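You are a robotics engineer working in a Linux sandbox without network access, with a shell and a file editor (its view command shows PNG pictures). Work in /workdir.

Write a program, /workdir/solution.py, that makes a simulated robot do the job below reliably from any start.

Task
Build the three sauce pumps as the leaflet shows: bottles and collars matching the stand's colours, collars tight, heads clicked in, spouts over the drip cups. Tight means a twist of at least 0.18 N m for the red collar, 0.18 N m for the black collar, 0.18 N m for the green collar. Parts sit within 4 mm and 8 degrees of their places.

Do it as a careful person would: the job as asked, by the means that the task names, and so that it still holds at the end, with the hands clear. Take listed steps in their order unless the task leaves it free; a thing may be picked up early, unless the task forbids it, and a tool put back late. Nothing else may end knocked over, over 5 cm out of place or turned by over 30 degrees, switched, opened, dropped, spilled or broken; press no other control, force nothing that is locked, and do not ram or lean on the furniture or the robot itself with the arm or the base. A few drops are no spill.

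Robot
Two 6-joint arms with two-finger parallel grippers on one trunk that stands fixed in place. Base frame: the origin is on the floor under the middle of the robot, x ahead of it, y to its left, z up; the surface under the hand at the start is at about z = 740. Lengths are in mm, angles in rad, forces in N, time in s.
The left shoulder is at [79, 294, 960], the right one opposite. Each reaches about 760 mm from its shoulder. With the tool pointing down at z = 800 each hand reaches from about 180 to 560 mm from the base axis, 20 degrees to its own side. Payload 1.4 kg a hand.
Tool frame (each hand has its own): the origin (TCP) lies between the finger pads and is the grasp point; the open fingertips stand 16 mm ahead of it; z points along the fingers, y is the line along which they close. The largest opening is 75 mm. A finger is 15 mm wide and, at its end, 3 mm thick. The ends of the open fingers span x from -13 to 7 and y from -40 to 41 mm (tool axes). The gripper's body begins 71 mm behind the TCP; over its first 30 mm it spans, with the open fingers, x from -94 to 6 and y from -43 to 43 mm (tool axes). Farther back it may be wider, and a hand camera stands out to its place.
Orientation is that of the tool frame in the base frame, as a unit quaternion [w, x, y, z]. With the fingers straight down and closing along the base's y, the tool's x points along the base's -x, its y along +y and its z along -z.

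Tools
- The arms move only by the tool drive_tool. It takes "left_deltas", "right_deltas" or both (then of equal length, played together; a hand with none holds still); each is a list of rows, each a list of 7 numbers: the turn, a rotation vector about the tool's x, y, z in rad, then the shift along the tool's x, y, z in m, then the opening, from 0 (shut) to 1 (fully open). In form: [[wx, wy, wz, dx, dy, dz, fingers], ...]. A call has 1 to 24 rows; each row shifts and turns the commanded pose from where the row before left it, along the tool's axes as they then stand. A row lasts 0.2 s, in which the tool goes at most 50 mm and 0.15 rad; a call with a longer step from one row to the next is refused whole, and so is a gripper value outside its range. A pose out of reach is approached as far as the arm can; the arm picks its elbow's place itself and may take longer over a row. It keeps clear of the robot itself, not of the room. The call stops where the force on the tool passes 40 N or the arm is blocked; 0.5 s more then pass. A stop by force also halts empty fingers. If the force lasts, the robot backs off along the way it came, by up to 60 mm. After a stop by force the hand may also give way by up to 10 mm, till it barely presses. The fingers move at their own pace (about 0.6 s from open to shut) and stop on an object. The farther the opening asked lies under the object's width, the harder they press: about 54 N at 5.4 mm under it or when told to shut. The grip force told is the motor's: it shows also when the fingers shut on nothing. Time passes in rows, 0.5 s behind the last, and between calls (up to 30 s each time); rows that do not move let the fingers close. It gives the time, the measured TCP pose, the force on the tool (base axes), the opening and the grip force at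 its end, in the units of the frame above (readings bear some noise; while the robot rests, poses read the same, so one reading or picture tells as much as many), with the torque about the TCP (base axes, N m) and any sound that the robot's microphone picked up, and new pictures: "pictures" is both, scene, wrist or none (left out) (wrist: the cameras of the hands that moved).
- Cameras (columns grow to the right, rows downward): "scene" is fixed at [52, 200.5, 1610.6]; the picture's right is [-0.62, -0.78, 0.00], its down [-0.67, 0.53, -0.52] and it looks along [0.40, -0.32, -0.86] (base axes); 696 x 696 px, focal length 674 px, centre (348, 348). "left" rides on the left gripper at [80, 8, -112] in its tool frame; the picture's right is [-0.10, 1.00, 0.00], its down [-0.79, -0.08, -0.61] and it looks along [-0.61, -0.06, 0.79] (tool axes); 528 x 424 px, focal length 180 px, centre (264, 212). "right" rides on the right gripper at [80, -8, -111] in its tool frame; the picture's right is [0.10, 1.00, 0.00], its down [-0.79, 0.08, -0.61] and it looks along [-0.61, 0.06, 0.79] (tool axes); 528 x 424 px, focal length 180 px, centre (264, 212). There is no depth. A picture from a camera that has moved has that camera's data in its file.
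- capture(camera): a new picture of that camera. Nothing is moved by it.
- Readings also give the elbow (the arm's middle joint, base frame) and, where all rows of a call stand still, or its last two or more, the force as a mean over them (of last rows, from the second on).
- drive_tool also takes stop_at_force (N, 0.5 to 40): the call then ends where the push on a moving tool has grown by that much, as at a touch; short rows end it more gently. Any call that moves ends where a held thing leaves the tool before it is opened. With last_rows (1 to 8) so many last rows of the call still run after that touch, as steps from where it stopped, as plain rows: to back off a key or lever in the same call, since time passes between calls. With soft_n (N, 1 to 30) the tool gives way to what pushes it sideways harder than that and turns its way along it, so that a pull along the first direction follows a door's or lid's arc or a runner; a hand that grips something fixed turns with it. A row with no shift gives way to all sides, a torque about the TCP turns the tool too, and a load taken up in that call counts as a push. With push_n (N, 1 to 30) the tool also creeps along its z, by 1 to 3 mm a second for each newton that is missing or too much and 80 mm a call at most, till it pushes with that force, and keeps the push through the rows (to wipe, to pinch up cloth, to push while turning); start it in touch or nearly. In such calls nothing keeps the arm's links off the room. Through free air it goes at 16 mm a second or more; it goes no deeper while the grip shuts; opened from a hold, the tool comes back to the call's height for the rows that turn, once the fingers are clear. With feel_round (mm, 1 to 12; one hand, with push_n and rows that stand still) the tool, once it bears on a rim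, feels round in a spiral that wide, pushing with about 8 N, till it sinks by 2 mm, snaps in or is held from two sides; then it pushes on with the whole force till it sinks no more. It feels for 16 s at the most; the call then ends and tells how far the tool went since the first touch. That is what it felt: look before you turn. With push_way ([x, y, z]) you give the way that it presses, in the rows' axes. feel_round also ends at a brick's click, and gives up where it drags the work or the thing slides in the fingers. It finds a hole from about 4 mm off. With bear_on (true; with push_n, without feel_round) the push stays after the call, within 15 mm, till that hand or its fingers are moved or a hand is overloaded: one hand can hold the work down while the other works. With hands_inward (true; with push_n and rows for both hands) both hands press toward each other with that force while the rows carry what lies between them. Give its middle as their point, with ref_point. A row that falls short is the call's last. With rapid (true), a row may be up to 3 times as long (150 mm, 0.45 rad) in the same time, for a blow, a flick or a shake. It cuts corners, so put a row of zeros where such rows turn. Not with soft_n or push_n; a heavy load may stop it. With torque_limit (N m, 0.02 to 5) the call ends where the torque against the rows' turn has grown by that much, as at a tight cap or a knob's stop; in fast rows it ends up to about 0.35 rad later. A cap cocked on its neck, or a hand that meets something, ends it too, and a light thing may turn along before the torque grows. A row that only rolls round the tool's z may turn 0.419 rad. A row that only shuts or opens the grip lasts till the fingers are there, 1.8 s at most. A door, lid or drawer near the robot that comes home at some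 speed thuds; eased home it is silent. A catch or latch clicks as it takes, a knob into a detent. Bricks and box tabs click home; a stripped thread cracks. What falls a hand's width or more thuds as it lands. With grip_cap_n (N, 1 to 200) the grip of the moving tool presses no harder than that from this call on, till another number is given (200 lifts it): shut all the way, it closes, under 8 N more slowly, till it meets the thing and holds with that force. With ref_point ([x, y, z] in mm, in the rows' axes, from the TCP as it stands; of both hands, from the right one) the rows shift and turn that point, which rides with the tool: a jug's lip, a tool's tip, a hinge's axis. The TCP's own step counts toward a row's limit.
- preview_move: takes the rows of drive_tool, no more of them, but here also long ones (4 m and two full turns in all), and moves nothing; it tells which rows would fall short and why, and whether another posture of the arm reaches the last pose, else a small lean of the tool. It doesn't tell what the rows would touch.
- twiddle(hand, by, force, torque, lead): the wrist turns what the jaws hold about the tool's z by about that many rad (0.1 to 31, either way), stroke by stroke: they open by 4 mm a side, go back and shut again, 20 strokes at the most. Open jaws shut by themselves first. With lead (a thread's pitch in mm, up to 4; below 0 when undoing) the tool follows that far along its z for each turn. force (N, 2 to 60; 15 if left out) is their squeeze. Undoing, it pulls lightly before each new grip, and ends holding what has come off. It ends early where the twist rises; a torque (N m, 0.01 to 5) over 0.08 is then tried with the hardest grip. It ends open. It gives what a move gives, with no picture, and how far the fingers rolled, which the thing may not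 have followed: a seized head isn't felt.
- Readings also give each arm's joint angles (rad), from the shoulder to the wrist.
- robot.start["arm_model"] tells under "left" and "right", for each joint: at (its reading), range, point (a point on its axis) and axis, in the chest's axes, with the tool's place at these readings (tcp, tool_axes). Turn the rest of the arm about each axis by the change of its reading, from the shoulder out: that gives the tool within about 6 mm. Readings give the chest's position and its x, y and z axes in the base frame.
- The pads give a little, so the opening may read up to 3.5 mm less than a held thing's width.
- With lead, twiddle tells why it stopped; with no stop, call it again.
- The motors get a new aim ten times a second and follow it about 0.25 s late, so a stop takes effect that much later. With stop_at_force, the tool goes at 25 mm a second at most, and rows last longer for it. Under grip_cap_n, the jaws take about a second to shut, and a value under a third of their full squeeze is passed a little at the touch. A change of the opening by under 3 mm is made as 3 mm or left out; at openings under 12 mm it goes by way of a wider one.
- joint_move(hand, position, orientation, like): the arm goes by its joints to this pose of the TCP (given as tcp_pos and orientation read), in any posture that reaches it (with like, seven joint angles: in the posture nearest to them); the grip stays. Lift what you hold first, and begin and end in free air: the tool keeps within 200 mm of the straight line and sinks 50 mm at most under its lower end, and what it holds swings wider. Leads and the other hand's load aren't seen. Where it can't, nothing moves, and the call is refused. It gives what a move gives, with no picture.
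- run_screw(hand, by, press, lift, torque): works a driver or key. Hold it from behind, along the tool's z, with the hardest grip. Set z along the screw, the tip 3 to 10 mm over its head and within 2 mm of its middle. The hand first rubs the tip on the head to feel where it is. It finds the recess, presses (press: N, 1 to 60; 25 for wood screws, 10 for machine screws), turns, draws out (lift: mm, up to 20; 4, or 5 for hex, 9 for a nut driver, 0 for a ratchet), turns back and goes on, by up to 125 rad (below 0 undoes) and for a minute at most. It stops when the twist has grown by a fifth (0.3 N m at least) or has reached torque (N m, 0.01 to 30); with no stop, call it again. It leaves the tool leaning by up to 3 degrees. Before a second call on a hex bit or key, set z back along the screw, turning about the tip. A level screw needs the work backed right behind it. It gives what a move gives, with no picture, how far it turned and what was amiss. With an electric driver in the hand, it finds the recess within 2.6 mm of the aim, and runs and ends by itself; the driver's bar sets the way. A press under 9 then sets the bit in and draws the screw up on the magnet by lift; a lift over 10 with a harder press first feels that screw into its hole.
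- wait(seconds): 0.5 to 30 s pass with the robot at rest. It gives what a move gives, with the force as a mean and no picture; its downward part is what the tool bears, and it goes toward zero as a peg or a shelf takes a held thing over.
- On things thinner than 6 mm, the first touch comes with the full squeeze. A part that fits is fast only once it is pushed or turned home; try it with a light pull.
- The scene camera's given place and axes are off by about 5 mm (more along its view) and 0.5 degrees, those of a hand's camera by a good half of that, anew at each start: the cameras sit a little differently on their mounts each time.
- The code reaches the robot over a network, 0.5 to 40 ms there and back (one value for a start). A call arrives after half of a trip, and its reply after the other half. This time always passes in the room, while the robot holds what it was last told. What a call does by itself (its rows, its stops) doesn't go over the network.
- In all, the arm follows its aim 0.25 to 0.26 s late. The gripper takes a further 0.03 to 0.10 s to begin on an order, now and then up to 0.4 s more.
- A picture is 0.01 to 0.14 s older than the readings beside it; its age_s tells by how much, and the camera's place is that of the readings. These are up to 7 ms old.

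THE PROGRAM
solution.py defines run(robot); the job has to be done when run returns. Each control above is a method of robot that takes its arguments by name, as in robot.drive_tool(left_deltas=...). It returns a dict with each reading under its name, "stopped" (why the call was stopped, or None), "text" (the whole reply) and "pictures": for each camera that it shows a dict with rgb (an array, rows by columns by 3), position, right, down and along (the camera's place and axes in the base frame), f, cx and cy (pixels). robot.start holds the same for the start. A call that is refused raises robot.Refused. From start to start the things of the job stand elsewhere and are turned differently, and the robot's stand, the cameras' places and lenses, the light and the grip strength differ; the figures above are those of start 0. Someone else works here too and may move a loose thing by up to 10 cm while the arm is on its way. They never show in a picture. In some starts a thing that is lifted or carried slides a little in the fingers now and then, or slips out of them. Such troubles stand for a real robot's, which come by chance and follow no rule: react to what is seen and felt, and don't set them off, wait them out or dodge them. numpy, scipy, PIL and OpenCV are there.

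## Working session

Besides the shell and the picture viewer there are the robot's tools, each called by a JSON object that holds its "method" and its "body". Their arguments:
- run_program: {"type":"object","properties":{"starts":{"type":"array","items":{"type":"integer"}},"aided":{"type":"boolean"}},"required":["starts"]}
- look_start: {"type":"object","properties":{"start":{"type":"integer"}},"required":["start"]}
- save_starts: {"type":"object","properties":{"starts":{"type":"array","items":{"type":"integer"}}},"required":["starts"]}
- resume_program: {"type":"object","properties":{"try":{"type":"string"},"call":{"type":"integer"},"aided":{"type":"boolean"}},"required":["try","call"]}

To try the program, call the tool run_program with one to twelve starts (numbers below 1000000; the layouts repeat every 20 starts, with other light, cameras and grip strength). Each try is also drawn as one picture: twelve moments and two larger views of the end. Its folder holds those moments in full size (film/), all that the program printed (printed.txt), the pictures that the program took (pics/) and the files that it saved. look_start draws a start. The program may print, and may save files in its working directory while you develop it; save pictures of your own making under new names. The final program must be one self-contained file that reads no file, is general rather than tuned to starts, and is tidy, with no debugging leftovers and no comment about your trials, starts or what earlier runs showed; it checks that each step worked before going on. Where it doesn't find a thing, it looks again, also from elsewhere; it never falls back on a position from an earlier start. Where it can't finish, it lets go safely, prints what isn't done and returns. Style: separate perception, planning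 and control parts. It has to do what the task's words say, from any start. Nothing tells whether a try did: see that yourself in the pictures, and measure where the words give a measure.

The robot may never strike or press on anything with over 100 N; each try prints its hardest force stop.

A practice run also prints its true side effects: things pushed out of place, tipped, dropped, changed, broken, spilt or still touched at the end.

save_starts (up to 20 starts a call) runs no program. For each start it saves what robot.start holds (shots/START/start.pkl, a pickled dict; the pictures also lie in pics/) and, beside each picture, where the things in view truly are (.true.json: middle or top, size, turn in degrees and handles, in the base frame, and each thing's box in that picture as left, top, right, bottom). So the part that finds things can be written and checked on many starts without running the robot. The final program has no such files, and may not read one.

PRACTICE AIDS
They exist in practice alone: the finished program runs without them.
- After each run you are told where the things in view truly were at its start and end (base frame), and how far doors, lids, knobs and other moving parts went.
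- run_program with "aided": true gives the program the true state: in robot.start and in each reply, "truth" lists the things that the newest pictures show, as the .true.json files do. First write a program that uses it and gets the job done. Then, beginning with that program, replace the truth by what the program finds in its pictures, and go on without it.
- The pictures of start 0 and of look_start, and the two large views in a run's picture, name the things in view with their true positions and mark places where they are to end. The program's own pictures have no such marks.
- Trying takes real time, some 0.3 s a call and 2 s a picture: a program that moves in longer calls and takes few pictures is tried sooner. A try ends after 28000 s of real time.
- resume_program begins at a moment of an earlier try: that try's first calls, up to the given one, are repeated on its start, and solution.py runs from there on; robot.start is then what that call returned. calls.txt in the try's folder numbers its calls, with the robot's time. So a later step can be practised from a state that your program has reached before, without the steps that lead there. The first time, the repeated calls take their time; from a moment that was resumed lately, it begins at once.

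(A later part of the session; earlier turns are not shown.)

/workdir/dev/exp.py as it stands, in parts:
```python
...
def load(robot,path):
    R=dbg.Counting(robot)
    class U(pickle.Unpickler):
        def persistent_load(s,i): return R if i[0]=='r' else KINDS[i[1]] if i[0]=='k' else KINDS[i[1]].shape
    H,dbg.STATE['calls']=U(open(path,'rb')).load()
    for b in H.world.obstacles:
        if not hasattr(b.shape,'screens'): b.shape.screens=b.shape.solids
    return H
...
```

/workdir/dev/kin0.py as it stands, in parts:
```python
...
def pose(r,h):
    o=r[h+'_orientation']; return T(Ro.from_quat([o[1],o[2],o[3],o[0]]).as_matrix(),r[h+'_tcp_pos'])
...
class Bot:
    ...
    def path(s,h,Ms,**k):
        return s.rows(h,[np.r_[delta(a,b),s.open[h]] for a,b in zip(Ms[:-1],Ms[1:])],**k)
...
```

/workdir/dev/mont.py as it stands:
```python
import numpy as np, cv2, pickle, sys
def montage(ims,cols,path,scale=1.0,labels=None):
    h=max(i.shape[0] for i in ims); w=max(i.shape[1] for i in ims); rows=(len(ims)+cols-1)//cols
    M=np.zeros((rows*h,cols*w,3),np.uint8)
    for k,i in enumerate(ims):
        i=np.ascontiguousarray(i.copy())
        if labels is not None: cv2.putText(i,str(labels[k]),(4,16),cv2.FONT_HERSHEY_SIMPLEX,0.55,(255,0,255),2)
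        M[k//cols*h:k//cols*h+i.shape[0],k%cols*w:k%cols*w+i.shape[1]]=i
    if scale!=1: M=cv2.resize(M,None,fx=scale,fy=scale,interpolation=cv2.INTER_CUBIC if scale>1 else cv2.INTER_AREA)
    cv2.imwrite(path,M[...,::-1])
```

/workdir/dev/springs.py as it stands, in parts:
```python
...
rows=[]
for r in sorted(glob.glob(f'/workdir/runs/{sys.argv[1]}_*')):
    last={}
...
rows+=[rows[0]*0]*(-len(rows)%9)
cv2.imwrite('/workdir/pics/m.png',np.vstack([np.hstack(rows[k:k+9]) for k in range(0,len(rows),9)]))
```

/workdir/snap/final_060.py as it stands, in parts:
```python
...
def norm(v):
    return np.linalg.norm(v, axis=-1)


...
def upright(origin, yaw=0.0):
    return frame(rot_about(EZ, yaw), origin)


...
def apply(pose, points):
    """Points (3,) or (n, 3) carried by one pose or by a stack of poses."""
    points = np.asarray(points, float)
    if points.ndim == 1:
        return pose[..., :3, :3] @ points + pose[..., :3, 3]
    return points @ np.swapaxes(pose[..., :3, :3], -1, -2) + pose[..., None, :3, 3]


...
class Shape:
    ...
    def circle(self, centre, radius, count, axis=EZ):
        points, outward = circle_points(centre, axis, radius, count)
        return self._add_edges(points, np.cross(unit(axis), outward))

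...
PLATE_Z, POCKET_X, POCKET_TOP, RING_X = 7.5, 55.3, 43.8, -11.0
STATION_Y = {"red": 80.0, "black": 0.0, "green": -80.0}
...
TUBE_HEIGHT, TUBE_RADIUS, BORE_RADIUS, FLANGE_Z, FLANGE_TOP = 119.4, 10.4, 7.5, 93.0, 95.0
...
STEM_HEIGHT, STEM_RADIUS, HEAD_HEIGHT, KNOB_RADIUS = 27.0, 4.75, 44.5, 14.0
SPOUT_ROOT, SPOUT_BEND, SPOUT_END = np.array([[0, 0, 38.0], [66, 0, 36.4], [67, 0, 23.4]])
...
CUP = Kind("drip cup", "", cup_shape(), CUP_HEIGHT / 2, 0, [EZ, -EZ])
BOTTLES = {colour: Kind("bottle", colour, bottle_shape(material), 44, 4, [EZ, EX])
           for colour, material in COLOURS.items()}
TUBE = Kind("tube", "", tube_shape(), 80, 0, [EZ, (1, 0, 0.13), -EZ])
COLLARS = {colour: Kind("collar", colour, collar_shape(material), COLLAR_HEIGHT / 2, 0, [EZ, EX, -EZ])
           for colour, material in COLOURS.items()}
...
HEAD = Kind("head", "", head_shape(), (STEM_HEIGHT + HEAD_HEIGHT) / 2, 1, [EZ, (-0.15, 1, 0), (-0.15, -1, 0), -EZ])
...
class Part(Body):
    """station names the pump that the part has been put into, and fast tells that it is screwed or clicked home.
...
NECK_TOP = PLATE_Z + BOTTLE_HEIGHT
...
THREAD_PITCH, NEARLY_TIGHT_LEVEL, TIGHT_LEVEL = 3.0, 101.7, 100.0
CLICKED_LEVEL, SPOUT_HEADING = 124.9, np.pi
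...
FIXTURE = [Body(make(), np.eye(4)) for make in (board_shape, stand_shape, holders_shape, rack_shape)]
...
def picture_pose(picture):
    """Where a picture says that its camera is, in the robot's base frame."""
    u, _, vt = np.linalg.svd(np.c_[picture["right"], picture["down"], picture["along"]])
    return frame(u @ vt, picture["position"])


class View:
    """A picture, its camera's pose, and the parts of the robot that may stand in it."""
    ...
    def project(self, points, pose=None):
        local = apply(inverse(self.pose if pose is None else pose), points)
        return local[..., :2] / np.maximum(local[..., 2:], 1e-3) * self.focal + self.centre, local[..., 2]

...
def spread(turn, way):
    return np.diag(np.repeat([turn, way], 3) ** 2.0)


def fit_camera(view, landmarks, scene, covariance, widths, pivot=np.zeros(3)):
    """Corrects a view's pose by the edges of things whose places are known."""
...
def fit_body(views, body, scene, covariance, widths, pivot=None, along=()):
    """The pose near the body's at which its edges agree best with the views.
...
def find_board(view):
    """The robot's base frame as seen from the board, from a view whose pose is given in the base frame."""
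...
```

```bash
cd /workdir && sed -n 298,560p solution.py
```

```text
# ======================================================================================================================
# Models of the things and of the hand. The origin of the board's frame is the middle of the board's top.
# ======================================================================================================================

GREY, BROWN, RED, GREEN, BLACK, YELLOW, WHITE, COIL, PAPER, UNKNOWN = range(10)
COLOURS = {"red": RED, "black": BLACK, "green": GREEN}

BOARD_IN_BASE_Z, TABLE_Z, BOARD_HALF = 750.0, -10.0, np.array([159.2, 359.2])
PLATE_Z, POCKET_X, POCKET_TOP, RING_X = 7.5, 55.3, 43.8, -11.0
STATION_Y = {"red": 80.0, "black": 0.0, "green": -80.0}
HOLDER_YS = (-200.0, -255.0, -310.0)
PEG_X, PEG_TOP, SOCKET_X, SOCKET_TOP, RACK_X, RACK_TOP = 35.4, 12.3, -39.6, 25.2, 125.0, 99.5
STAND_MIDDLE, HOLDERS_MIDDLE, RACK_MIDDLE = np.array([(30, 0, 0), (0, HOLDER_YS[1], 0), (RACK_X, HOLDER_YS[1], 0)])

CUP_HEIGHT, CUP_RADIUS = 20.0, 22.3
BOTTLE_HALF, BOTTLE_HEIGHT, NECK_RADIUS = 27.4, 104.0, 16.2
TUBE_HEIGHT, TUBE_RADIUS, BORE_RADIUS, FLANGE_Z, FLANGE_TOP = 119.4, 10.4, 7.5, 93.0, 95.0
COLLAR_HEIGHT, COLLAR_RADIUS, COLLAR_HOLE, COLLAR_CEILING = 16.0, 20.5, 11.0, 14.0
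SPRING_HEIGHT, SPRING_RADIUS = 36.0, 6.85
STEM_HEIGHT, STEM_RADIUS, HEAD_HEIGHT, KNOB_RADIUS = 27.0, 4.75, 44.5, 14.0
SPOUT_ROOT, SPOUT_BEND, SPOUT_END = np.array([[0, 0, 38.0], [66, 0, 36.4], [67, 0, 23.4]])
SPOUT_RADIUS = 4.1

LEAFLET_HALF, LEAFLET_LENGTH, LEAFLET_LEAN = 210.0, 300.0, 30 * DEG
MAX_OPENING, FINGERTIP = 75.0, 16.0


def rectangle(x0, x1, y0, y1, z):
    return np.array([[x0, y0, z], [x1, y0, z], [x1, y1, z], [x0, y1, z]], float)


def on_axis(z):
    return np.array([0.0, 0.0, z])


def board_shape():
    (x, y), shape = BOARD_HALF, Shape(BROWN)
    shape.box((-x, -y, TABLE_Z + 2.9), (x, y, 0))
    shape.outline(rectangle(-x, x, -y, y, -1), (54, 120)).outline(rectangle(-x, x, -y, y, TABLE_Z + 2.9), (54, 120))
    return shape.finish()


def stand_shape():
    plate = rectangle(-55.2, 94.7, -124.6, 124.6, PLATE_Z)
    shape = Shape(BROWN).hull(plate * (1, 1, 0), plate - 0.1 * EZ)
    shape.of(GREY).hull(plate - 0.2 * EZ, plate).outline(plate, (22, 36))
    for colour, y in STATION_Y.items():
        outer, inner = (rectangle(POCKET_X - h, POCKET_X + h, y - h, y + h, POCKET_TOP) for h in (31.8, 30.0))
        shape.of(GREY).outline(outer, (8,)).circle((RING_X, y, PLATE_Z + 3), 22, 14)
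        for k in range(4):
            top = np.vstack([outer[[k - 1, k]], inner[[k - 1, k]]])
            shape.hull(top, top * (1, 1, 0)).line(outer[k], (*outer[k, :2], PLATE_Z), 5)
        label = rectangle(-51.7, -37.7, y - 29.7, y + 29.7, PLATE_Z + 0.05)
        shape.of(COLOURS[colour]).hull(label, label - 0.2 * EZ).outline(label, (4, 12))
    return shape.finish()


def holders_shape():
    """The pegs and sockets in which springs and heads may stand."""
    shape = Shape(BROWN)
    for y in HOLDER_YS:
        peg, socket = np.array([[PEG_X, y, 0], [SOCKET_X, y, 0]])
        shape.of(BROWN).rod(peg, peg + PEG_TOP * EZ, 4.3, count=2).circle(peg + PEG_TOP * EZ, 4.3, 6)
        top = socket + SOCKET_TOP * EZ
        shape.rod(socket, top, 9.2, count=4).circle(top, 9.2, 10).circle(socket, 9.2, 8)
        shape.of(BLACK).rod(top - EZ, top + 0.05 * EZ, 5).circle(top, 5, 10)
    return shape.finish()


def rack_shape():
    shape, y = Shape(BROWN), HOLDER_YS[1]
    outer = rectangle(RACK_X - 19.8, RACK_X + 19.8, y - 84.3, y + 84.3, RACK_TOP)
    inner = rectangle(RACK_X - 19.8, RACK_X + 19.8, y - 80.3, y + 80.3, RACK_TOP - 3)
    shape.hull(outer, outer - 3 * EZ).outline(outer, (7, 22)).outline(inner, (7, 22))
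    for side in (slice(0, 2), slice(2, 4)):
        top = np.vstack([outer[side], inner[side]])
        shape.hull(top, top * (1, 1, 0))
        for corner in top:
            shape.line(corner, corner * (1, 1, 0), 12)
    for y in HOLDER_YS:
        hole = np.array([RACK_X - 0.5, y, RACK_TOP])
        shape.of(GREY).rod(hole - EZ, hole + 0.05 * EZ, 10.9).circle(hole, 10.9, 12)
    return shape.finish()


def leaflet_face(u, v):
    """Points of the leaflet's face in its own frame; u runs from -1 to 1 to the right, v from 0 to 1 upward."""
    u, v = np.broadcast_arrays(np.asarray(u, float), np.asarray(v, float))
    length = v * LEAFLET_LENGTH
    return np.stack([length * np.sin(LEAFLET_LEAN), -u * LEAFLET_HALF, length * np.cos(LEAFLET_LEAN) + 5], -1)


def leaflet_shape():
    face = leaflet_face([-1, 1, 1, -1], [0, 0, 1, 1])
    return Shape(PAPER).hull(face, face + EX).outline(face, (60, 44)).finish()


def with_bore(shape, height, radius, count, material=BLACK):
    return shape.circle(on_axis(height), radius, count).of(material).rod(on_axis(height - 1), on_axis(height + 0.05),
                                                                          radius).finish()


def cup_shape():
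    shape = Shape(YELLOW).rod(on_axis(0), on_axis(CUP_HEIGHT), 19, CUP_RADIUS, 5)
    return shape.circle(on_axis(CUP_HEIGHT), CUP_RADIUS, 36).circle(on_axis(1), 19.1, 28).finish()


def bottle_shape(material):
    def section(z):
        return [(a * (BOTTLE_HALF - 2.4 * k), b * (BOTTLE_HALF - 2.4 * (1 - k)), z)
                for a, b, k in itertools.product((1, -1), (1, -1), (0, 1))]

    shape, flat = Shape(material), BOTTLE_HALF - 4
    shape.hull(section(0), section(80), circle_points(on_axis(87), EZ, NECK_RADIUS, 8)[0])
    for a, b in itertools.product((flat, -flat), repeat=2):
        shape.rod((a, b, 4), (a, b, 77), 4, count=12, solid=False)
    for z, side in itertools.product((0, 80), (BOTTLE_HALF, -BOTTLE_HALF)):
        shape.line((-flat, side, z), (flat, side, z), 8).line((side, -flat, z), (side, flat, z), 8)
    shape.rod(on_axis(87), on_axis(BOTTLE_HEIGHT), NECK_RADIUS, count=5).circle(on_axis(BOTTLE_HEIGHT), NECK_RADIUS, 24)
    return with_bore(shape, BOTTLE_HEIGHT, 10.75, 20)


def tube_shape():
    shape = Shape(WHITE).rod(on_axis(0), on_axis(58), 4, count=14).circle(on_axis(0), 3.7, 8)
    shape.rod(on_axis(58), on_axis(67), 4, TUBE_RADIUS, 3).rod(on_axis(67), on_axis(FLANGE_Z), TUBE_RADIUS, count=8)
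    shape.rod(on_axis(FLANGE_Z), on_axis(FLANGE_TOP), 16.1)
    shape.circle(on_axis(FLANGE_Z), 16.1, 20).circle(on_axis(FLANGE_TOP), 16.1, 20)
    shape.rod(on_axis(FLANGE_TOP), on_axis(TUBE_HEIGHT), TUBE_RADIUS, count=7)
    return with_bore(shape.circle(on_axis(TUBE_HEIGHT), TUBE_RADIUS, 28), TUBE_HEIGHT, BORE_RADIUS, 24, GREY)


def collar_shape(material):
    shape = Shape(material).rod(on_axis(0), on_axis(COLLAR_HEIGHT), COLLAR_RADIUS, count=4)
    shape.circle(on_axis(15.3), 20.2, 36).circle(on_axis(0.7), 20.2, 28)
    shape.circle(on_axis(0), 17.5, 20).circle(on_axis(COLLAR_HEIGHT), COLLAR_HOLE, 28)
    return shape.hollow([(COLLAR_HOLE, COLLAR_HEIGHT), (19.5, COLLAR_HEIGHT), (20.2, 15.3), (20.2, 0.7), (19.5, 0),
                         (17.5, 0), (COLLAR_HOLE, COLLAR_CEILING)]).finish()


def spring_shape():
    shape = Shape(COIL).rod(on_axis(0), on_axis(SPRING_HEIGHT), SPRING_RADIUS, count=10)
    for level in (0.4, SPRING_HEIGHT - 0.4):
        shape.circle(on_axis(level), SPRING_RADIUS, 24)
    return shape.finish()


def head_shape():
    shape = Shape(WHITE).rod(on_axis(0), on_axis(STEM_HEIGHT), STEM_RADIUS, count=8).circle(on_axis(0.2), 4.3, 8)
    shape.rod(on_axis(STEM_HEIGHT), on_axis(HEAD_HEIGHT), KNOB_RADIUS, count=5)
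    shape.circle(on_axis(STEM_HEIGHT), 13, 24).circle(on_axis(HEAD_HEIGHT), 12.6, 24)
    out, down = SPOUT_BEND - SPOUT_ROOT, SPOUT_END - SPOUT_BEND
    shape.rod(SPOUT_ROOT, SPOUT_BEND + 2 * EX, SPOUT_RADIUS).rod(SPOUT_BEND, SPOUT_END, SPOUT_RADIUS)
    shape.rod(SPOUT_ROOT + 0.25 * out, SPOUT_ROOT + 0.93 * out, SPOUT_RADIUS, count=14, solid=False)
    shape.rod(SPOUT_BEND + 0.3 * down, SPOUT_END, SPOUT_RADIUS, count=3, solid=False)
    return shape.circle(SPOUT_END, SPOUT_RADIUS, 8, down).finish()


class Kind:
    """A kind of part. anchor is the middle of its thickest place and turns its symmetry about z (0: round).

    rests lists the directions of its own frame that point up when it lies still on a level top.
    """

    def __init__(self, name, colour, shape, anchor, turns, rests):
        self.name, self.colour, self.shape, self.anchor, self.turns = name, colour, shape, on_axis(anchor), turns
        self.rests, self.material = unit(rests), shape.solids[0].material
        self.stands = name in ("drip cup", "bottle", "collar")
        self.thickness = max(-solid.distance(self.anchor[None])[0] for solid in shape.solids)
        self.skin = shape.skin(float(np.clip(self.thickness / 2, 4, 9)))
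        self.corners = shape.corners[ConvexHull(shape.corners).vertices]
        step, random = float(np.clip(self.thickness / 3, 2.5, 8)), np.random.default_rng(0)
        grid = np.mgrid[tuple(slice(a - 12, b + 12, step) for a, b in zip(shape.corners.min(0), shape.corners.max(0)))]
        grid = random.permutation(grid.reshape(3, -1).T)
        depth = shape.distance(grid, 12)
        kept = random.random(len(grid)) < np.where(depth < -4, 0.3, 1)
        self.core, self.halo = grid[(depth < -1) & kept][:140], grid[(depth > 3) & (depth < 8)][:100]

    def __str__(self):
        return f"{self.colour} {self.name}".strip()

    def nearest_rest(self, poses):
        """For each pose: the one of rests that is nearest to pointing up, as a direction in the outer frame."""
        azimuth = heading(poses[..., 2, :3])
        if self.turns:
            azimuth = azimuth - wrap(azimuth, 2 * np.pi / self.turns)
        ups = self.rests @ np.swapaxes(poses[..., :3, :3] @ rot_about(EZ, azimuth), -1, -2)
        return np.take_along_axis(ups, ups[..., 2:].argmax(-2)[..., None], -2)[..., 0, :]

    def hover(self, poses):
        """How far above the ground the part's lowest point is."""
        corners = apply(poses, self.corners)
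        return (corners[..., 2] - ground(corners)).min(-1)


def ground(points):
    x, y = points[..., 0], points[..., 1]
    on_board = (np.abs(x) < BOARD_HALF[0]) & (np.abs(y) < BOARD_HALF[1])
    return np.where((x > -55.2) & (x < 94.7) & (np.abs(y) < 124.6), PLATE_Z, np.where(on_board, 0, TABLE_Z))


CUP = Kind("drip cup", "", cup_shape(), CUP_HEIGHT / 2, 0, [EZ, -EZ])
BOTTLES = {colour: Kind("bottle", colour, bottle_shape(material), 44, 4, [EZ, EX])
           for colour, material in COLOURS.items()}
TUBE = Kind("tube", "", tube_shape(), 80, 0, [EZ, (1, 0, 0.13), -EZ])
COLLARS = {colour: Kind("collar", colour, collar_shape(material), COLLAR_HEIGHT / 2, 0, [EZ, EX, -EZ])
           for colour, material in COLOURS.items()}
SPRING = Kind("spring", "", spring_shape(), SPRING_HEIGHT / 2, 0, [EZ, EX, -EZ])
HEAD = Kind("head", "", head_shape(), (STEM_HEIGHT + HEAD_HEIGHT) / 2, 1, [EZ, (-0.15, 1, 0), (-0.15, -1, 0), -EZ])


KIT = [BOTTLES["green"], BOTTLES["red"], BOTTLES["black"], *COLLARS.values()] + 3 * [CUP, TUBE, HEAD, SPRING]


class Part(Body):
    """station names the pump that the part has been put into, and fast tells that it is screwed or clicked home.

    faint tells that the views in which it was found left a doubt, which closer ones have yet to settle.
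    """

    def __init__(self, kind, pose):
        super().__init__(kind.shape, pose)
        self.kind, self.skin = kind, kind.skin
        self.station, self.fast, self.faint = None, False, False

    def suits(self, name, colour):
        """Whether it can serve as the named part of the pump of a colour."""
        return self.kind.name == name and self.kind.colour in ("", colour)


@dataclass(frozen=True)
class Fitting:
    """How a part goes into a pump.

    Its tip, a height in its own frame, passes the level of the mouth with so much play, and it comes to rest at the
    level of the seat. It may be let go above that by any of the drops. Within the snug distance of its seat it can lie
    in no other way. guides names the parts that lie under it.
    """
    tip: float
    mouth: float
    seat: float
    play: float
    drops: tuple
    snug: float
    guides: tuple = ()


NECK_TOP = PLATE_Z + BOTTLE_HEIGHT
TUBE_TOP = NECK_TOP - FLANGE_Z + TUBE_HEIGHT
SPRING_TOP = TUBE_TOP + 12
IN_RACK = np.array([(RACK_X, y, RACK_TOP - FLANGE_Z) for y in HOLDER_YS])
THREAD_PITCH, NEARLY_TIGHT_LEVEL, TIGHT_LEVEL = 3.0, 101.7, 100.0
CLICKED_LEVEL, SPOUT_HEADING = 124.9, np.pi

# In the leaflet's order.
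FITTINGS = {
    "drip cup": Fitting(0, PLATE_Z + 3, PLATE_Z, 2.5, (0, 3, 7), 2.5),
    "bottle": Fitting(0, POCKET_TOP, PLATE_Z, 2.5, (0, 10), 5),
    "tube": Fitting(0, NECK_TOP, NECK_TOP - FLANGE_Z, 3.0, (0, 12, 24), 5, ("bottle",)),
    "collar": Fitting(COLLAR_CEILING, TUBE_TOP, 106.0, 0.6, (1,), 7, ("tube", "bottle")),
    "spring": Fitting(0, TUBE_TOP, SPRING_TOP - SPRING_HEIGHT, 0.6, (2, 8, 13), 13, ("tube", "collar", "bottle")),
    "head": Fitting(0, SPRING_TOP, 127.0, 0.6, (0,), 12, ("tube", "collar", "bottle", "spring")),
}
```

```bash
cd /workdir && sed -n 841,1166p solution.py; cat dev/replay.py | head -60; cat runs/060_start306/pics/1368_scene.json
```

```text
# ======================================================================================================================
# Perception: pictures, and fitting models to their edges
# ======================================================================================================================

OPPONENTS = np.array([[1 / 3, 1 / 3, 1 / 3], [1, -1, 0], [0.5, 0.5, -1]], np.float32)
PALETTE = np.array([(150, 150, 150), (125, 92, 70), (190, 40, 35), (70, 145, 55), (45, 43, 42), (185, 150, 40),
                    (205, 205, 198), (150, 150, 150), (205, 203, 192), (0, 0, 0)]) @ OPPONENTS.T
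# How far from its expected place a fit accepts an edge, round by round, in pixels.
FINE, MEDIUM, COARSE = (2.5, 1.2, 0.7, 0.6), (3, 1.5, 1, 0.7), (6, 3, 1.5, 1, 0.7)


def contrast_tables():
    """For each pair of materials: the change of colour and grain to look for, and how much its opposite counts."""
    count = len(PALETTE)
    change, opposite = np.zeros((count, count, 4)), np.zeros((count, count))
    for a, b in itertools.product(range(UNKNOWN), repeat=2):
        d = PALETTE[a] - PALETTE[b]
        if norm(d[1:]) > 15:
            brightness = 0.0 if {a, b} & {GREY, COIL} else 0.5 if BLACK in (a, b) else 0.15
            change[a, b, :3] = unit(d * (brightness, 1, 1))
        elif COIL in (a, b):
            change[a, b, 0] = 0.2 * np.sign(d[0])
        elif abs(d[0]) > 30:
            change[a, b, 0], opposite[a, b] = 0.6 * np.sign(d[0]), 0.5 * (abs(d[0]) < 80)
        else:
            change[a, b, 0], opposite[a, b] = 0.4, 1
        change[a, b, 3] = 0.8 * (int(a == COIL) - int(b == COIL))
    return change, opposite


EDGE_CHANGE, EDGE_OPPOSITE = contrast_tables()


def white_balance(rgb):
    """The gains that make grey things grey. Nothing in the room is blue, so they are the least warm in the picture."""
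    pixels = cv2.resize(rgb, None, fx=0.25, fy=0.25, interpolation=cv2.INTER_AREA).reshape(-1, 3).astype(np.float32) + 1
    tints, lit = np.log(pixels / pixels.mean(1, keepdims=True)), (pixels.min(1) > 20) & (pixels.max(1) < 245)
    coolness = np.where(lit, tints[:, 2] - tints[:, 0] - 3 * np.maximum(tints[:, 1] - 0.08, 0), -9)
    cast = np.median(tints[coolness >= np.percentile(coolness, 91)], 0)
    for tolerance in (0.15, 0.12, 0.06):
        grey = lit & (np.ptp(tints - cast, axis=1) < tolerance) & (pixels.mean(1) > 80)
        if grey.sum() > 50:
            cast = np.median(tints[grey], 0)
    return np.exp(-cast)


def grain_of(rgb):
    """Per pixel: the depth of fine lines and specks, such as a coil shows. A plain edge has none."""
    grey, disc = cv2.cvtColor(rgb, cv2.COLOR_RGB2GRAY), cv2.getStructuringElement(cv2.MORPH_ELLIPSE, (5, 5))
    return cv2.morphologyEx(grey, cv2.MORPH_CLOSE, disc) - cv2.morphologyEx(grey, cv2.MORPH_OPEN, disc)


def picture_pose(picture):
    """Where a picture says that its camera is, in the robot's base frame."""
    u, _, vt = np.linalg.svd(np.c_[picture["right"], picture["down"], picture["along"]])
    return frame(u @ vt, picture["position"])


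class View:
    """A picture, its camera's pose, and the parts of the robot that may stand in it."""

    def __init__(self, picture, pose, riders=(), others=()):
        self.rgb, self.pose = np.asarray(picture["rgb"], np.uint8), pose
        self.focal, self.centre = picture["f"], np.array([picture["cx"], picture["cy"]]) - 0.5
        self.size = np.array(self.rgb.shape[1::-1])
        self.gain = white_balance(self.rgb)
        self.riders, self.others = list(riders), list(others)
        self.grain = grain_of(self.rgb)
        self.near_hand = self.covered(self.own_hand, 2)

    @property
    def eye(self):
        return self.pose[:3, 3]

    @property
    def own_hand(self):
        """riders are given in the camera's frame and go with it; others stand in the room."""
        return [Body(b.shape, self.pose @ b.pose) for b in self.riders]

    @property
    def robot(self):
        return self.own_hand + self.others

    def balanced(self):
        return self.rgb * self.gain

    def project(self, points, pose=None):
        local = apply(inverse(self.pose if pose is None else pose), points)
        return local[..., :2] / np.maximum(local[..., 2:], 1e-3) * self.focal + self.centre, local[..., 2]

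    def rays(self, pixels):
        return np.c_[(pixels - self.centre) / self.focal, np.ones(len(pixels))] @ self.pose[:3, :3].T

    def inside(self, pixels, depth, border=3):
        return (depth > 15) & ((pixels > border) & (pixels < self.size - 1 - border)).all(-1)

    def colours(self, pixels):
        """Brightness, red against green, yellow against blue and grain at a table of places."""
        low = np.clip(pixels.min((0, 1)).astype(int) - 3, 0, self.size - 2)
        high = np.clip(pixels.max((0, 1)).astype(int) + 5, low + 2, self.size)
        window = slice(low[1], high[1]), slice(low[0], high[0])
        opponents = cv2.transform(self.rgb[window].astype(np.float32), OPPONENTS * self.gain)
        patch = np.dstack([opponents, self.grain[window]])
        return sample(cv2.GaussianBlur(patch, (0, 0), 0.6), pixels - low, cv2.INTER_CUBIC)

    def covered(self, bodies, grow=0):
        """Mask of the pixels in which these bodies stand."""
        mask = np.zeros(self.rgb.shape[:2], np.uint8)
        for body in bodies:
            for solid in body.shape.solids:
                local = in_front(apply(inverse(self.pose) @ body.pose, solid.corners))
                if len(local) > 2:
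                    pixels = np.clip(local[:, :2] / local[:, 2:] * self.focal + self.centre, -1e4, 1e4)
                    cv2.fillConvexPoly(mask, cv2.convexHull(np.round(pixels * 4).astype(np.int32)), 1, shift=2)
        return cv2.dilate(mask, np.ones((2 * grow + 1,) * 2, np.uint8)) > 0


def in_front(corners, near=10.0):
    """The corners of a convex solid in a camera's frame, cut off just before the lens."""
    front, back = corners[corners[:, 2] >= near], corners[corners[:, 2] < near]
    a, b = front[:, None], back[None]
    return np.vstack([front, (a + (b - a) * (a[..., 2:] - near) / (a[..., 2:] - b[..., 2:])).reshape(-1, 3)])


def sample(image, pixels, how=cv2.INTER_LINEAR):
    """The image's values at a table of places."""
    return cv2.remap(image, pixels.astype(np.float32), None, how, borderMode=cv2.BORDER_REPLICATE)


def edge_points(body, eye):
    """Points on a body's edges and outlines, their directions, and which of them exist from this eye."""
    edges = body.shape.edges
    points, directions = apply(body.pose, edges[:, :3]), edges[:, 3:6] @ body.pose[:3, :3].T
    rod = edges[:, 6] > 0
    found = [(points[~rod], directions[~rod], np.ones((~rod).sum(), bool))]
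    middle, axis, radius, slope = points[rod], directions[rod], edges[rod, 6:7], edges[rod, 7:8]
    height = np.sum((eye - middle) * axis, -1, keepdims=True)
    toward = eye - middle - height * axis
    cosine = np.clip((radius + slope * height) / np.maximum(norm(toward)[:, None], 1e-6), -1, 1)
    for side in (1, -1):
        outward = cosine * unit(toward) + side * np.sqrt(1 - cosine ** 2) * np.cross(axis, unit(toward))
        found.append((middle + radius * outward, unit(axis + slope * outward), np.abs(cosine[:, 0]) < 0.97))
    return [np.concatenate(column) for column in zip(*found)]


class Edges:
    """The edge samples of some bodies that a view should show, with the materials on either side of them."""

    def __init__(self, view, bodies, scene):
        points, directions, exists = map(np.concatenate, zip(*[edge_points(b, view.eye) for b in bodies]))
        pixels, depth = view.project(points)
        index = np.flatnonzero(exists & view.inside(pixels, depth))
        index = index[~view.near_hand[tuple(np.round(pixels[index, ::-1]).astype(int).T)]]
        cells = np.floor(np.c_[pixels[index] / 2.5, points[index] / 12]) @ (1, 1e3, 1e6, 1e8, 1e10)
        index = index[np.unique(cells, return_index=True)[1]]
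        points, pixels, depth = points[index], pixels[index], depth[index]
        tangents = unit(view.project(points + 0.5 * directions[index])[0] - pixels)
        normals = tangents[:, ::-1] * (-1, 1)
        aside = normals * np.maximum(0.8, 0.6 * view.focal / depth)[:, None]
        hit, material, _ = first_hits(list(scene) + view.robot, view.eye,
                                      view.rays(np.vstack([pixels, pixels + aside, pixels - aside])),
                                      np.repeat([0.5, 0, 0], len(pixels)))
        sides = material.reshape(3, -1)[1:].T
        seen = (hit[:len(pixels)] > depth - 1) & (sides != UNKNOWN).all(1)
        self.view, self.index, self.sides = view, index[seen], sides[seen]
        self.points, self.pixels, self.normals = points[seen], pixels[seen], normals[seen]
        self.telling = self.sides[:, 0] != self.sides[:, 1]

    def __len__(self):
        return len(self.points)

    def search(self, reach):
        """Offsets along each normal at which the picture has an edge of the right kind, and its strength there."""
        steps = np.arange(-reach - 1, reach + 1.01, 0.5)
        if not len(self):
            return np.zeros((2, 0, len(steps) - 4))
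        lines = self.pixels[:, None] + steps[:, None] * self.normals[:, None]
        tangents = (self.normals[:, ::-1] * (1, -1))[:, None]
        profile = self.view.colours(np.vstack([lines - tangents, lines, lines + tangents]))
        profile = profile.reshape(3, len(self), len(steps), -1).mean(0)
        rise = np.einsum("ntc,nc->nt", profile[:, 2:] - profile[:, :-2], EDGE_CHANGE[tuple(self.sides.T)])
        rise = np.maximum(rise, -rise * EDGE_OPPOSITE[tuple(self.sides.T)][:, None])
        before, here, after = rise[:, :-2], rise[:, 1:-1], rise[:, 2:]
        peak = (here > before) & (here >= after) & (here > 0)
        offsets = steps[2:-2] + 0.25 * peak * (before - after) / np.minimum(before - 2 * here + after, -1e-6)
        return offsets, here * peak * np.where(self.telling, 1, 0.5)[:, None]

    def jacobian(self, pivot):
        """How far each sample goes along its normal for a small turn about the pivot and a shift of its body."""
        local = apply(inverse(self.view.pose), self.points)
        slope = np.c_[self.normals, -np.sum(self.normals * local[:, :2], -1) / local[:, 2]]
        slope = slope * self.view.focal / local[:, 2:] @ self.view.pose[:3, :3].T
        return np.c_[np.cross(self.points - pivot, slope), slope]


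def match(offsets, strengths, expected, width):
    """For each sample: the way to the best edge near where it is expected, and how well that agrees (0 to 1)."""
    agreement = strengths ** 2 / (strengths ** 2 + 25) * np.exp(-0.5 * ((offsets - expected[:, None]) / width) ** 2)
    best = (np.arange(len(offsets)), (agreement * np.sqrt(strengths)).argmax(1))
    return offsets[best] - expected, agreement[best]


@dataclass
class Fit:
    pose: np.ndarray
    information: np.ndarray
    count: int = 0
    support: float = 0.0

    @property
    def usable(self):
        return self.support > 0.2 and self.count > 8

    @property
    def good(self):
        return self.support > 0.25 and self.count > 15

    @property
    def merit(self):
        """Unlike the support, this gains nothing from edges being hidden."""
        return self.count * (self.support - 0.3)


def fit_pose(pose, pivot_in_pose, covariance, measure, widths):
    """Moves a pose from its guess till edges agree. measure(pose, pivot) gives pairs of Edges and their Jacobian."""
    guess, prior = pose, np.linalg.inv(covariance)
    fit = Fit(pose, np.zeros((6, 6)))
    for width in widths:
        pivot = apply(pose, pivot_in_pose)
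        pairs = [(edges, jacobian) for edges, jacobian in measure(pose, pivot) if len(edges)]
        if not pairs:
            break
        offsets, strengths = map(np.concatenate, zip(*[edges.search(np.ceil(2.5 * width)) for edges, _ in pairs]))
        jacobian, telling = np.vstack([j for _, j in pairs]), np.concatenate([edges.telling for edges, _ in pairs])
        drift, step = pose_step(guess @ shift(pivot_in_pose), pose @ shift(pivot_in_pose)), np.zeros(6)
        for _ in range(6):
            miss, agreement = match(offsets, strengths, jacobian @ step, width)
            weights = agreement * (telling | (width < 2.5)) / width ** 2
            information = jacobian.T @ (jacobian * weights[:, None])
            step = step + np.linalg.solve(information + prior, jacobian.T @ (weights * miss) - prior @ (drift + step))
        pose = step_pose(pose, step, pivot)
        fit = Fit(pose, information, int(telling.sum()), agreement[telling].sum() / max(telling.sum(), 1))
    return fit


def spread(turn, way):
    return np.diag(np.repeat([turn, way], 3) ** 2.0)


def fit_camera(view, landmarks, scene, covariance, widths, pivot=np.zeros(3)):
    """Corrects a view's pose by the edges of things whose places are known."""
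    def measure(pose, about):
        view.pose = pose
        edges = Edges(view, landmarks, scene)
        return [(edges, -edges.jacobian(about))]

    fit = fit_pose(view.pose, pivot, covariance, measure, widths)
    view.pose = fit.pose
    return fit


def fit_body(views, body, scene, covariance, widths, pivot=None, along=()):
    """The pose near the body's at which its edges agree best with the views.

    scene holds the other bodies, and along those that move as one with it.
    """
    def measure(pose, about):
        trials = [Body(b.shape, pose @ inverse(body.pose) @ b.pose) for b in (body, *along)]
        found = [Edges(view, trials, list(scene) + trials) for view in views]
        return [(edges, edges.jacobian(about)) for edges in found]

    return fit_pose(body.pose, body.shape.centre if pivot is None else pivot, covariance, measure, widths)


def brownness(view):
    """Per pixel, from -1 to 1: whether it has the board's colour; 0 where the robot stands."""
    red, green, blue = cv2.split(cv2.GaussianBlur(view.balanced(), (0, 0), 1.0) + 3)
    warm, yellow = np.log(red / green), np.log(green / blue)
    brown = (warm > 0.14) & (warm < 0.55) & (yellow > 0.1) & (yellow < 0.55)
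    return np.where(view.covered(view.robot, 2), 0, np.where(brown, 1, -1)).astype(np.float32)


def board_probes():
    """Points on and around the board, and whether they are brown (1) or not (-1)."""
    x, y = np.meshgrid(np.arange(-210.0, 211, 20), np.arange(-410.0, 411, 20))
    on_board = (np.abs(x) < BOARD_HALF[0]) & (np.abs(y) < BOARD_HALF[1])
    on_stand = (x > -55) & (x < 95) & (np.abs(y) < 125)
    points = np.stack([x, y, np.where(on_stand, PLATE_Z, 0)], -1).reshape(-1, 3)
    return points, np.where(on_board & ~on_stand, 1.0, -1.0).ravel()


def board_agreement(view, brown, poses):
    """For each of these camera poses: how well the brown in the picture lies where the board would."""
    points, sign = board_probes()
    pixels, depth = view.project(points, poses)
    value = sample(brown, pixels) * view.inside(pixels, depth, 0)
    return np.where(sign > 0, np.where(value < 0, 0.6 * value, value), -np.maximum(value, 0)).sum(-1)


def search_camera(view, covariance, pivot=np.zeros(3)):
    """Brings a view's pose near to the truth when its guess may be far off."""
    random = np.random.default_rng(0)
    brown = cv2.GaussianBlur(brownness(view), (0, 0), 1.5)
    anchor, prior = view.pose @ shift(pivot), np.linalg.inv(covariance)
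    mean, scatter = np.zeros(6), covariance
    for _ in range(7):
        steps = np.vstack([mean, random.multivariate_normal(mean, scatter, 250)])
        poses = frame(rot(steps[:, :3]) @ anchor[:3, :3], anchor[:3, 3] + steps[:, 3:]) @ shift(-pivot)
        score = board_agreement(view, brown, poses) - 1.5 * np.einsum("ni,ij,nj->n", steps, prior, steps)
        best = np.argsort(-score)[:20]
        mean, scatter = steps[best].mean(0), 1.3 * np.cov(steps[best].T) + 0.002 * covariance
    view.pose = poses[best[0]]


def find_board(view):
    """The robot's base frame as seen from the board, from a view whose pose is given in the base frame."""
    brown = cv2.GaussianBlur(brownness(view), (0, 0), 3)
    best = np.array([480.0, -100.0, 0.0])
    for reach, count in (((240, 360, 0.6), (13, 19, 7)), ((40, 40, 0.15), (9, 9, 7)), ((10, 10, 0.04), (7, 7, 7))):
        grid = np.stack(np.meshgrid(*[np.linspace(-r, r, n) for r, n in zip(reach, count)]), -1).reshape(-1, 3) + best
        bases = inverse(upright(np.c_[grid[:, :2], np.full(len(grid), BOARD_IN_BASE_Z)], grid[:, 2]))
        score = np.concatenate([board_agreement(view, brown, part @ view.pose) for part in np.array_split(bases, 8)])
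        best, base = grid[score.argmax()], bases[score.argmax()]
    return base


"rebuild located views of earlier runs"
import sys; sys.path[:0]=['/workdir/src','/workdir/dev']
import dbg,glob,os,re,json,pickle,gzip,time
from m_job import *
from dv import draw,around,crop
from mont import montage
dbg.P=lambda *a:None
import e_world,f_detect,f_track
for m in (e_world,f_detect,f_track): m.P=lambda *a:None; m.snap=lambda *a,**k:None
def lines(run): return [(int(l[1:5]),' '.join(l.split(']',1)[1].split())) for l in open(f'/workdir/runs/{run}/out.txt') if l.startswith('[')]
def cps(run): return sorted(int(os.path.basename(f)[:-4]) for f in glob.glob(f'/workdir/runs/{run}/cp/*.pkl'))
def job_at(run,call): return dbg.restore(f'/workdir/runs/{run}/cp/{max(c for c in cps(run) if c<=call)}.pkl')
ArmState.clarity=0.7
import functools
@functools.cache
def pic_names(run):
    F=sorted((f[:-4] for f in glob.glob(f'/workdir/runs/{run}/pics/*.png') if not os.path.basename(f).startswith('000')),key=lambda f:int(os.path.basename(f).split('_')[0]))
    C=[int(l.split()[0]) for l in open(f'/workdir/runs/{run}/calls.txt') if l.strip().endswith('capture')]
    assert len(F)==len(C),(len(F),len(C)); return dict(zip(C,F))
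def picture(run,call,cam):
    f=pic_names(run)[call]; assert cam in f; p=json.load(open(f+'.json')); p['rgb']=cv2.imread(f+'.png')[...,::-1].copy(); return p
def put_arm(job,run,call,arm,opening):
    p=picture(run,call,arm.name)
    if not hasattr(arm,'nominal'):
        s=int(run.split('start')[1]); st=pickle.load(open(f'/workdir/shots/{s%20}/start.pkl','rb'))
        arm.nominal=inverse(reading_pose(st,arm.name))@picture_pose(st['pictures'][arm.name])
    arm.q=arm.chain.inverse((picture_pose(p)@inverse(arm.nominal))[None])[0][0]; arm.opening=opening
    return p
def view_at(job,run,call,arm,opening,unsure=()):
    p=put_arm(job,run,call,arm,opening); arm.model.wander=None
    return hand_view(job.world,arm,p,unsure)
def dump(obj,path):
    import b_models as m
    K=dbg.kinds()
    class Pk(pickle.Pickler):
        def persistent_id(s,o):
            if isinstance(o,m.Kind): return ('k',str(o))
            if isinstance(o,m.Shape):
                for n,k in K.items():
                    if k.shape is o: return ('s',n)
                for n,k in enumerate([*m.GRIPPER.fingers,m.GRIPPER.palm,m.GRIPPER.camera]):
                    if k is o: return ('g',n)
    with gzip.open(path,'wb',compresslevel=1) as f: Pk(f).dump((obj,0))
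load=dbg.restore
{"position": [-9.8, -1074.4, 2207.3], "right": [0.8702, -0.4926, 0.0], "down": [-0.385, -0.6801, -0.6239], "along": [0.3074, 0.543, -0.7815], "f": 956.1, "cx": 348.0, "cy": 348.0, "age_s": 0.034}
```

```bash
cd /workdir && sed -n 1167,1295p solution.py
```

```text
# ======================================================================================================================
# Perception: what is known of the room, and where the hands' cameras are in it
# ======================================================================================================================


class World:
    """unseen holds room that is shunned till it has been looked at, and doubted the places where a part was not.

    first_place is the pose at which the board lay at the start.
    """

    def __init__(self, base_pose):
        self.base_pose = base_pose
        self.arms = [ArmState(name, base_pose) for name in ("left", "right")]
        self.parts, self.obstacles, self.unseen, self.doubted = [], [], [], []
        self.scene_pose, self.first_place = None, np.eye(4)

    def bodies(self, without=()):
        """All that rests in the room."""
        held = [arm.held for arm in self.arms]
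        return FIXTURE + self.obstacles + [p for p in self.parts if p not in held and p not in without]

    def all_but(self, *parts):
        """Everything else that may hide these parts, held things too."""
        return FIXTURE + self.obstacles + [p for p in self.parts if p not in parts]

    def other(self, arm):
        return self.arms[1 - self.arms.index(arm)]

    def missing(self):
        return list((Counter(KIT) - Counter(part.kind for part in self.parts)).elements())

    def loose(self):
        return [body for body in self.bodies() if isinstance(body, Part) and body.station is None]

    def seated(self, name, colour):
        return next((part for part in self.parts if part.kind.name == name and part.station == colour), None)

    def stack(self, name, colour):
        """The parts of a pump that guide the named one, the foremost first."""
        return [self.seated(guide, colour) for guide in FITTINGS[name].guides]

    def spot(self, name, colour, level):
        """The point at a level on the axis along which the named part goes in."""
        for guide in self.stack(name, colour)[:1]:
            return apply(guide.pose, on_axis(level - guide.pose[2, 3]))
        return np.array([RING_X if name == CUP.name else POCKET_X, STATION_Y[colour], level])

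    def board_shift(self, point=RACK_MIDDLE):
        """How far a point of the board has come from its first place."""
        return norm(apply(self.first_place, point) - point)

    def forget(self, part):
        self.parts.remove(part)
        self.doubted.append(part.middle)


def fit_mount(arm, pictures, openings):
    """Finds where the hand's camera sits from the outlines of the fingers."""
    views = [View(picture, arm.mount) for picture in pictures]

    def measure(pose, about):
        pairs = []
        for view, opening in zip(views, openings):
            view.pose, bodies = pose, GRIPPER.bodies(np.eye(4), opening)[:3]
            edges = Edges(view, bodies[:2], bodies)
            pairs.append((edges, -edges.jacobian(about)))
        return pairs

    return fit_pose(arm.mount, np.zeros(3), spread(0.1 * DEG, 1.5), measure, (5, 3, 2, 1, 0.7))


def hand_view(world, arm, picture, unsure=()):
    """A hand camera's picture with its true pose, found from what rests in it; the arm's calibration learns from it."""
    tool_in_camera = inverse(arm.mount)
    guess, pivot = arm.tool @ arm.mount, tool_in_camera[:3, 3]
    view = View(picture, guess, GRIPPER.bodies(tool_in_camera, arm.opening)[:3], world.other(arm).bodies())
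    scene, doubt = world.bodies(), arm.model.doubt(arm.q)
    if arm.held:
        scene = scene + [Body(arm.held.shape, arm.tool @ arm.in_hand)]
    blur = view.focal * (np.sqrt(doubt.diagonal()[:3].max()) + np.sqrt(doubt.diagonal()[3:].max()) / 300)
    marks = FIXTURE if len(Edges(view, FIXTURE, scene)) > 350 else world.bodies(unsure)
    fit = fit_camera(view, marks, scene, doubt, (2.5, 1.2, 0.7), pivot) if blur < 3.5 else Fit(guess, None)
    if fit.support < 0.45:
        first, view.pose = fit, guess
        search_camera(view, 4 * doubt, pivot)
        fit = max(first, fit_camera(view, marks, scene, doubt, COARSE, pivot), key=lambda f: f.support)
    view.located = fit.support > 0.33 and fit.count > 25
    view.pose = fit.pose if view.located else guess
    if view.located:
        arm.saw_tool_at(view.pose @ tool_in_camera, fit.information / 4 + np.linalg.inv(spread(0.1, 100)))
        arm.clarity += 0.15 * (fit.support - arm.clarity)
    return view


def scene_view(world, picture):
    view = View(picture, world.base_pose @ picture_pose(picture) if world.scene_pose is None else world.scene_pose)
    view.others = [body for arm in world.arms for body in arm.bodies()]
    return view


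def locate_scene_camera(world, view):
    world.scene_pose = fit_camera(view, FIXTURE, world.bodies(), spread(0.03, 15), (8, 4, 2, 1, 0.7)).pose


def follow_board(world, view, towed):
    """The board is loose. If the fixed camera shows it pushed, all that does not ride on it gets its new place.

    Unless it is being towed, the view has to show that clearly.
    """
    others = world.obstacles + world.parts

    def fit(turn, way, widths):
        covariance = np.diag(np.square([1e-5, 1e-5, turn, way, way, 1e-3]))
        return fit_body([view], FIXTURE[0], others, covariance, widths, along=FIXTURE[1:])

    still, pushed = fit(1e-5, 1e-3, (1,)), fit(0.05, 20, (14, 7, 3, 1.5, 1))
    if pushed.support < max(0.3, still.support + (0.01 if towed else 0.08)):
        return
    back = inverse(pushed.pose)
    view.pose = world.scene_pose = back @ world.scene_pose
    world.first_place = back @ world.first_place
    for body in world.obstacles + world.unseen + [part for part in world.loose() if ground(part.middle) < 0]:
        body.pose = back @ body.pose
    for arm in world.arms:
        arm.model.move_frame(back)
        arm.seen_miss = np.zeros(6)
```

```bash
cd /workdir && cat > dev/endcheck.py <<'E'
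"endcheck.py RUN: each try's last overhead picture with the heads' targets drawn, and the heads measured in it"
import sys,glob,json,os,cv2,numpy as np,importlib.util
sys.dont_write_bytecode=True
spec=importlib.util.spec_from_file_location('sol','/workdir/snap/final_060.py'); S=importlib.util.module_from_spec(spec); sys.modules['sol']=S; spec.loader.exec_module(S)
from sol import *
tiles=[]
for r in sorted(glob.glob(f'/workdir/runs/{sys.argv[1]}_*')):
    f=sorted(glob.glob(r+'/pics/*_scene.png'),key=lambda p:int(os.path.basename(p).split('_')[0]))[-1]
    p=json.load(open(f[:-4]+'.json')); p['rgb']=cv2.imread(f)[...,::-1].copy()
    v=View(p,picture_pose(p)); v.pose=find_board(v)@picture_pose(p)
    parts,heads=[],{}
    for c,y in STATION_Y.items():
        parts+=[Part(CUP,upright((RING_X,y,PLATE_Z))),Part(BOTTLES[c],upright((POCKET_X,y,PLATE_Z))),Part(TUBE,upright((POCKET_X,y,NECK_TOP-FLANGE_Z))),Part(COLLARS[c],upright((POCKET_X,y,TIGHT_LEVEL)))]
        heads[c]=Part(HEAD,upright((POCKET_X,y,CLICKED_LEVEL),np.pi))
    allb=FIXTURE+parts+list(heads.values())
    fit_camera(v,FIXTURE,allb,spread(0.03,15),(8,4,2,1,0.7)); fc=fit_camera(v,FIXTURE+parts,allb,spread(0.01,5),(2,1,0.7))
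    k=400/300*np.linalg.norm(v.eye-(30,0,80))/v.focal; c0=v.project(np.array([[20.,0,85]]))[0][0]
    M=np.array([[k,0,200-k*c0[0]],[0,k,200-k*c0[1]]]); t=cv2.warpAffine(p['rgb'],M,(400,400),flags=cv2.INTER_CUBIC)[...,::-1].copy()
    out=[]
    for c,h in heads.items():
        rest=[b for b in allb if b is not h]
        ft=fit_body([v],h,rest,np.diag(np.square([1e-3,1e-3,0.2,0.3,0.3,5])),(4,2,1,0.7),pivot=np.zeros(3))
        d=ft.pose[:3,3]-h.pose[:3,3]; a=np.degrees(np.arctan2(-ft.pose[1,0],-ft.pose[0,0]))
        out.append(f'{c} dz {d[2]:+.1f} turn {a:+.1f} sup {ft.support:.2f}/{ft.count}')
        for q in v.project(apply(h.pose,np.array([(0,0,HEAD_HEIGHT),SPOUT_BEND])))[0]:
            cv2.circle(t,tuple(np.round(M@(*q,1)).astype(int)),2,(255,0,255),-1,cv2.LINE_AA)
    print(r[-3:],f'cam {fc.support:.2f}',' | '.join(out))
    cv2.putText(t,r[-3:],(5,20),0,0.7,(255,0,255),2); tiles.append(t)
cv2.imwrite('/workdir/pics/m.png',np.vstack([np.hstack(tiles[k:k+4]) for k in range(0,len(tiles),4)]))
E
python dev/endcheck.py 060
```

```text
304 cam 0.66 red dz -0.0 turn -2.4 sup 0.94/45 | black dz -0.1 turn -0.9 sup 0.91/47 | green dz -3.1 turn +2.2 sup 0.43/46
305 cam 0.63 red dz +3.1 turn -0.3 sup 0.81/36 | black dz +2.3 turn -2.6 sup 0.84/38 | green dz -0.0 turn -6.7 sup 0.04/39
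306 cam 0.63 red dz +2.2 turn -0.4 sup 0.34/47 | black dz -1.0 turn -0.3 sup 0.73/46 | green dz +1.0 turn -1.4 sup 0.86/45
307 cam 0.53 red dz -0.8 turn -2.1 sup 0.69/51 | black dz -0.7 turn -0.8 sup 0.68/45 | green dz -0.7 turn -0.2 sup 0.73/48
308 cam 0.78 red dz -0.1 turn -2.2 sup 0.84/47 | black dz +0.3 turn -1.0 sup 0.86/50 | green dz -0.7 turn -0.8 sup 0.86/50
309 cam 0.59 red dz -1.4 turn -0.4 sup 0.75/34 | black dz +1.6 turn -2.4 sup 0.66/35 | green dz -2.9 turn +0.2 sup 0.16/32
310 cam 0.58 red dz +2.1 turn -0.7 sup 0.86/38 | black dz +5.4 turn +0.6 sup 0.96/31 | green dz -0.6 turn -2.8 sup 0.04/33
311 cam 0.62 red dz +0.0 turn +0.8 sup 0.83/46 | black dz -0.5 turn -0.1 sup 0.89/44 | green dz +0.2 turn -0.7 sup 0.92/47
312 cam 0.78 red dz +0.3 turn -2.9 sup 0.80/53 | black dz -1.3 turn -3.0 sup 0.84/45 | green dz -1.1 turn -1.1 sup 0.87/49
313 cam 0.73 red dz -0.5 turn -1.7 sup 0.72/49 | black dz +0.2 turn -0.7 sup 0.76/45 | green dz -0.8 turn -1.1 sup 0.85/44
314 cam 0.67 red dz -0.9 turn -1.1 sup 0.70/54 | black dz -0.1 turn +0.4 sup 0.73/47 | green dz -1.0 turn +0.9 sup 0.75/54
315 cam 0.51 red dz -1.4 turn -5.4 sup 0.08/41 | black dz +3.7 turn +8.0 sup 0.12/42 | green dz +1.9 turn +27.1 sup 0.38/43
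```

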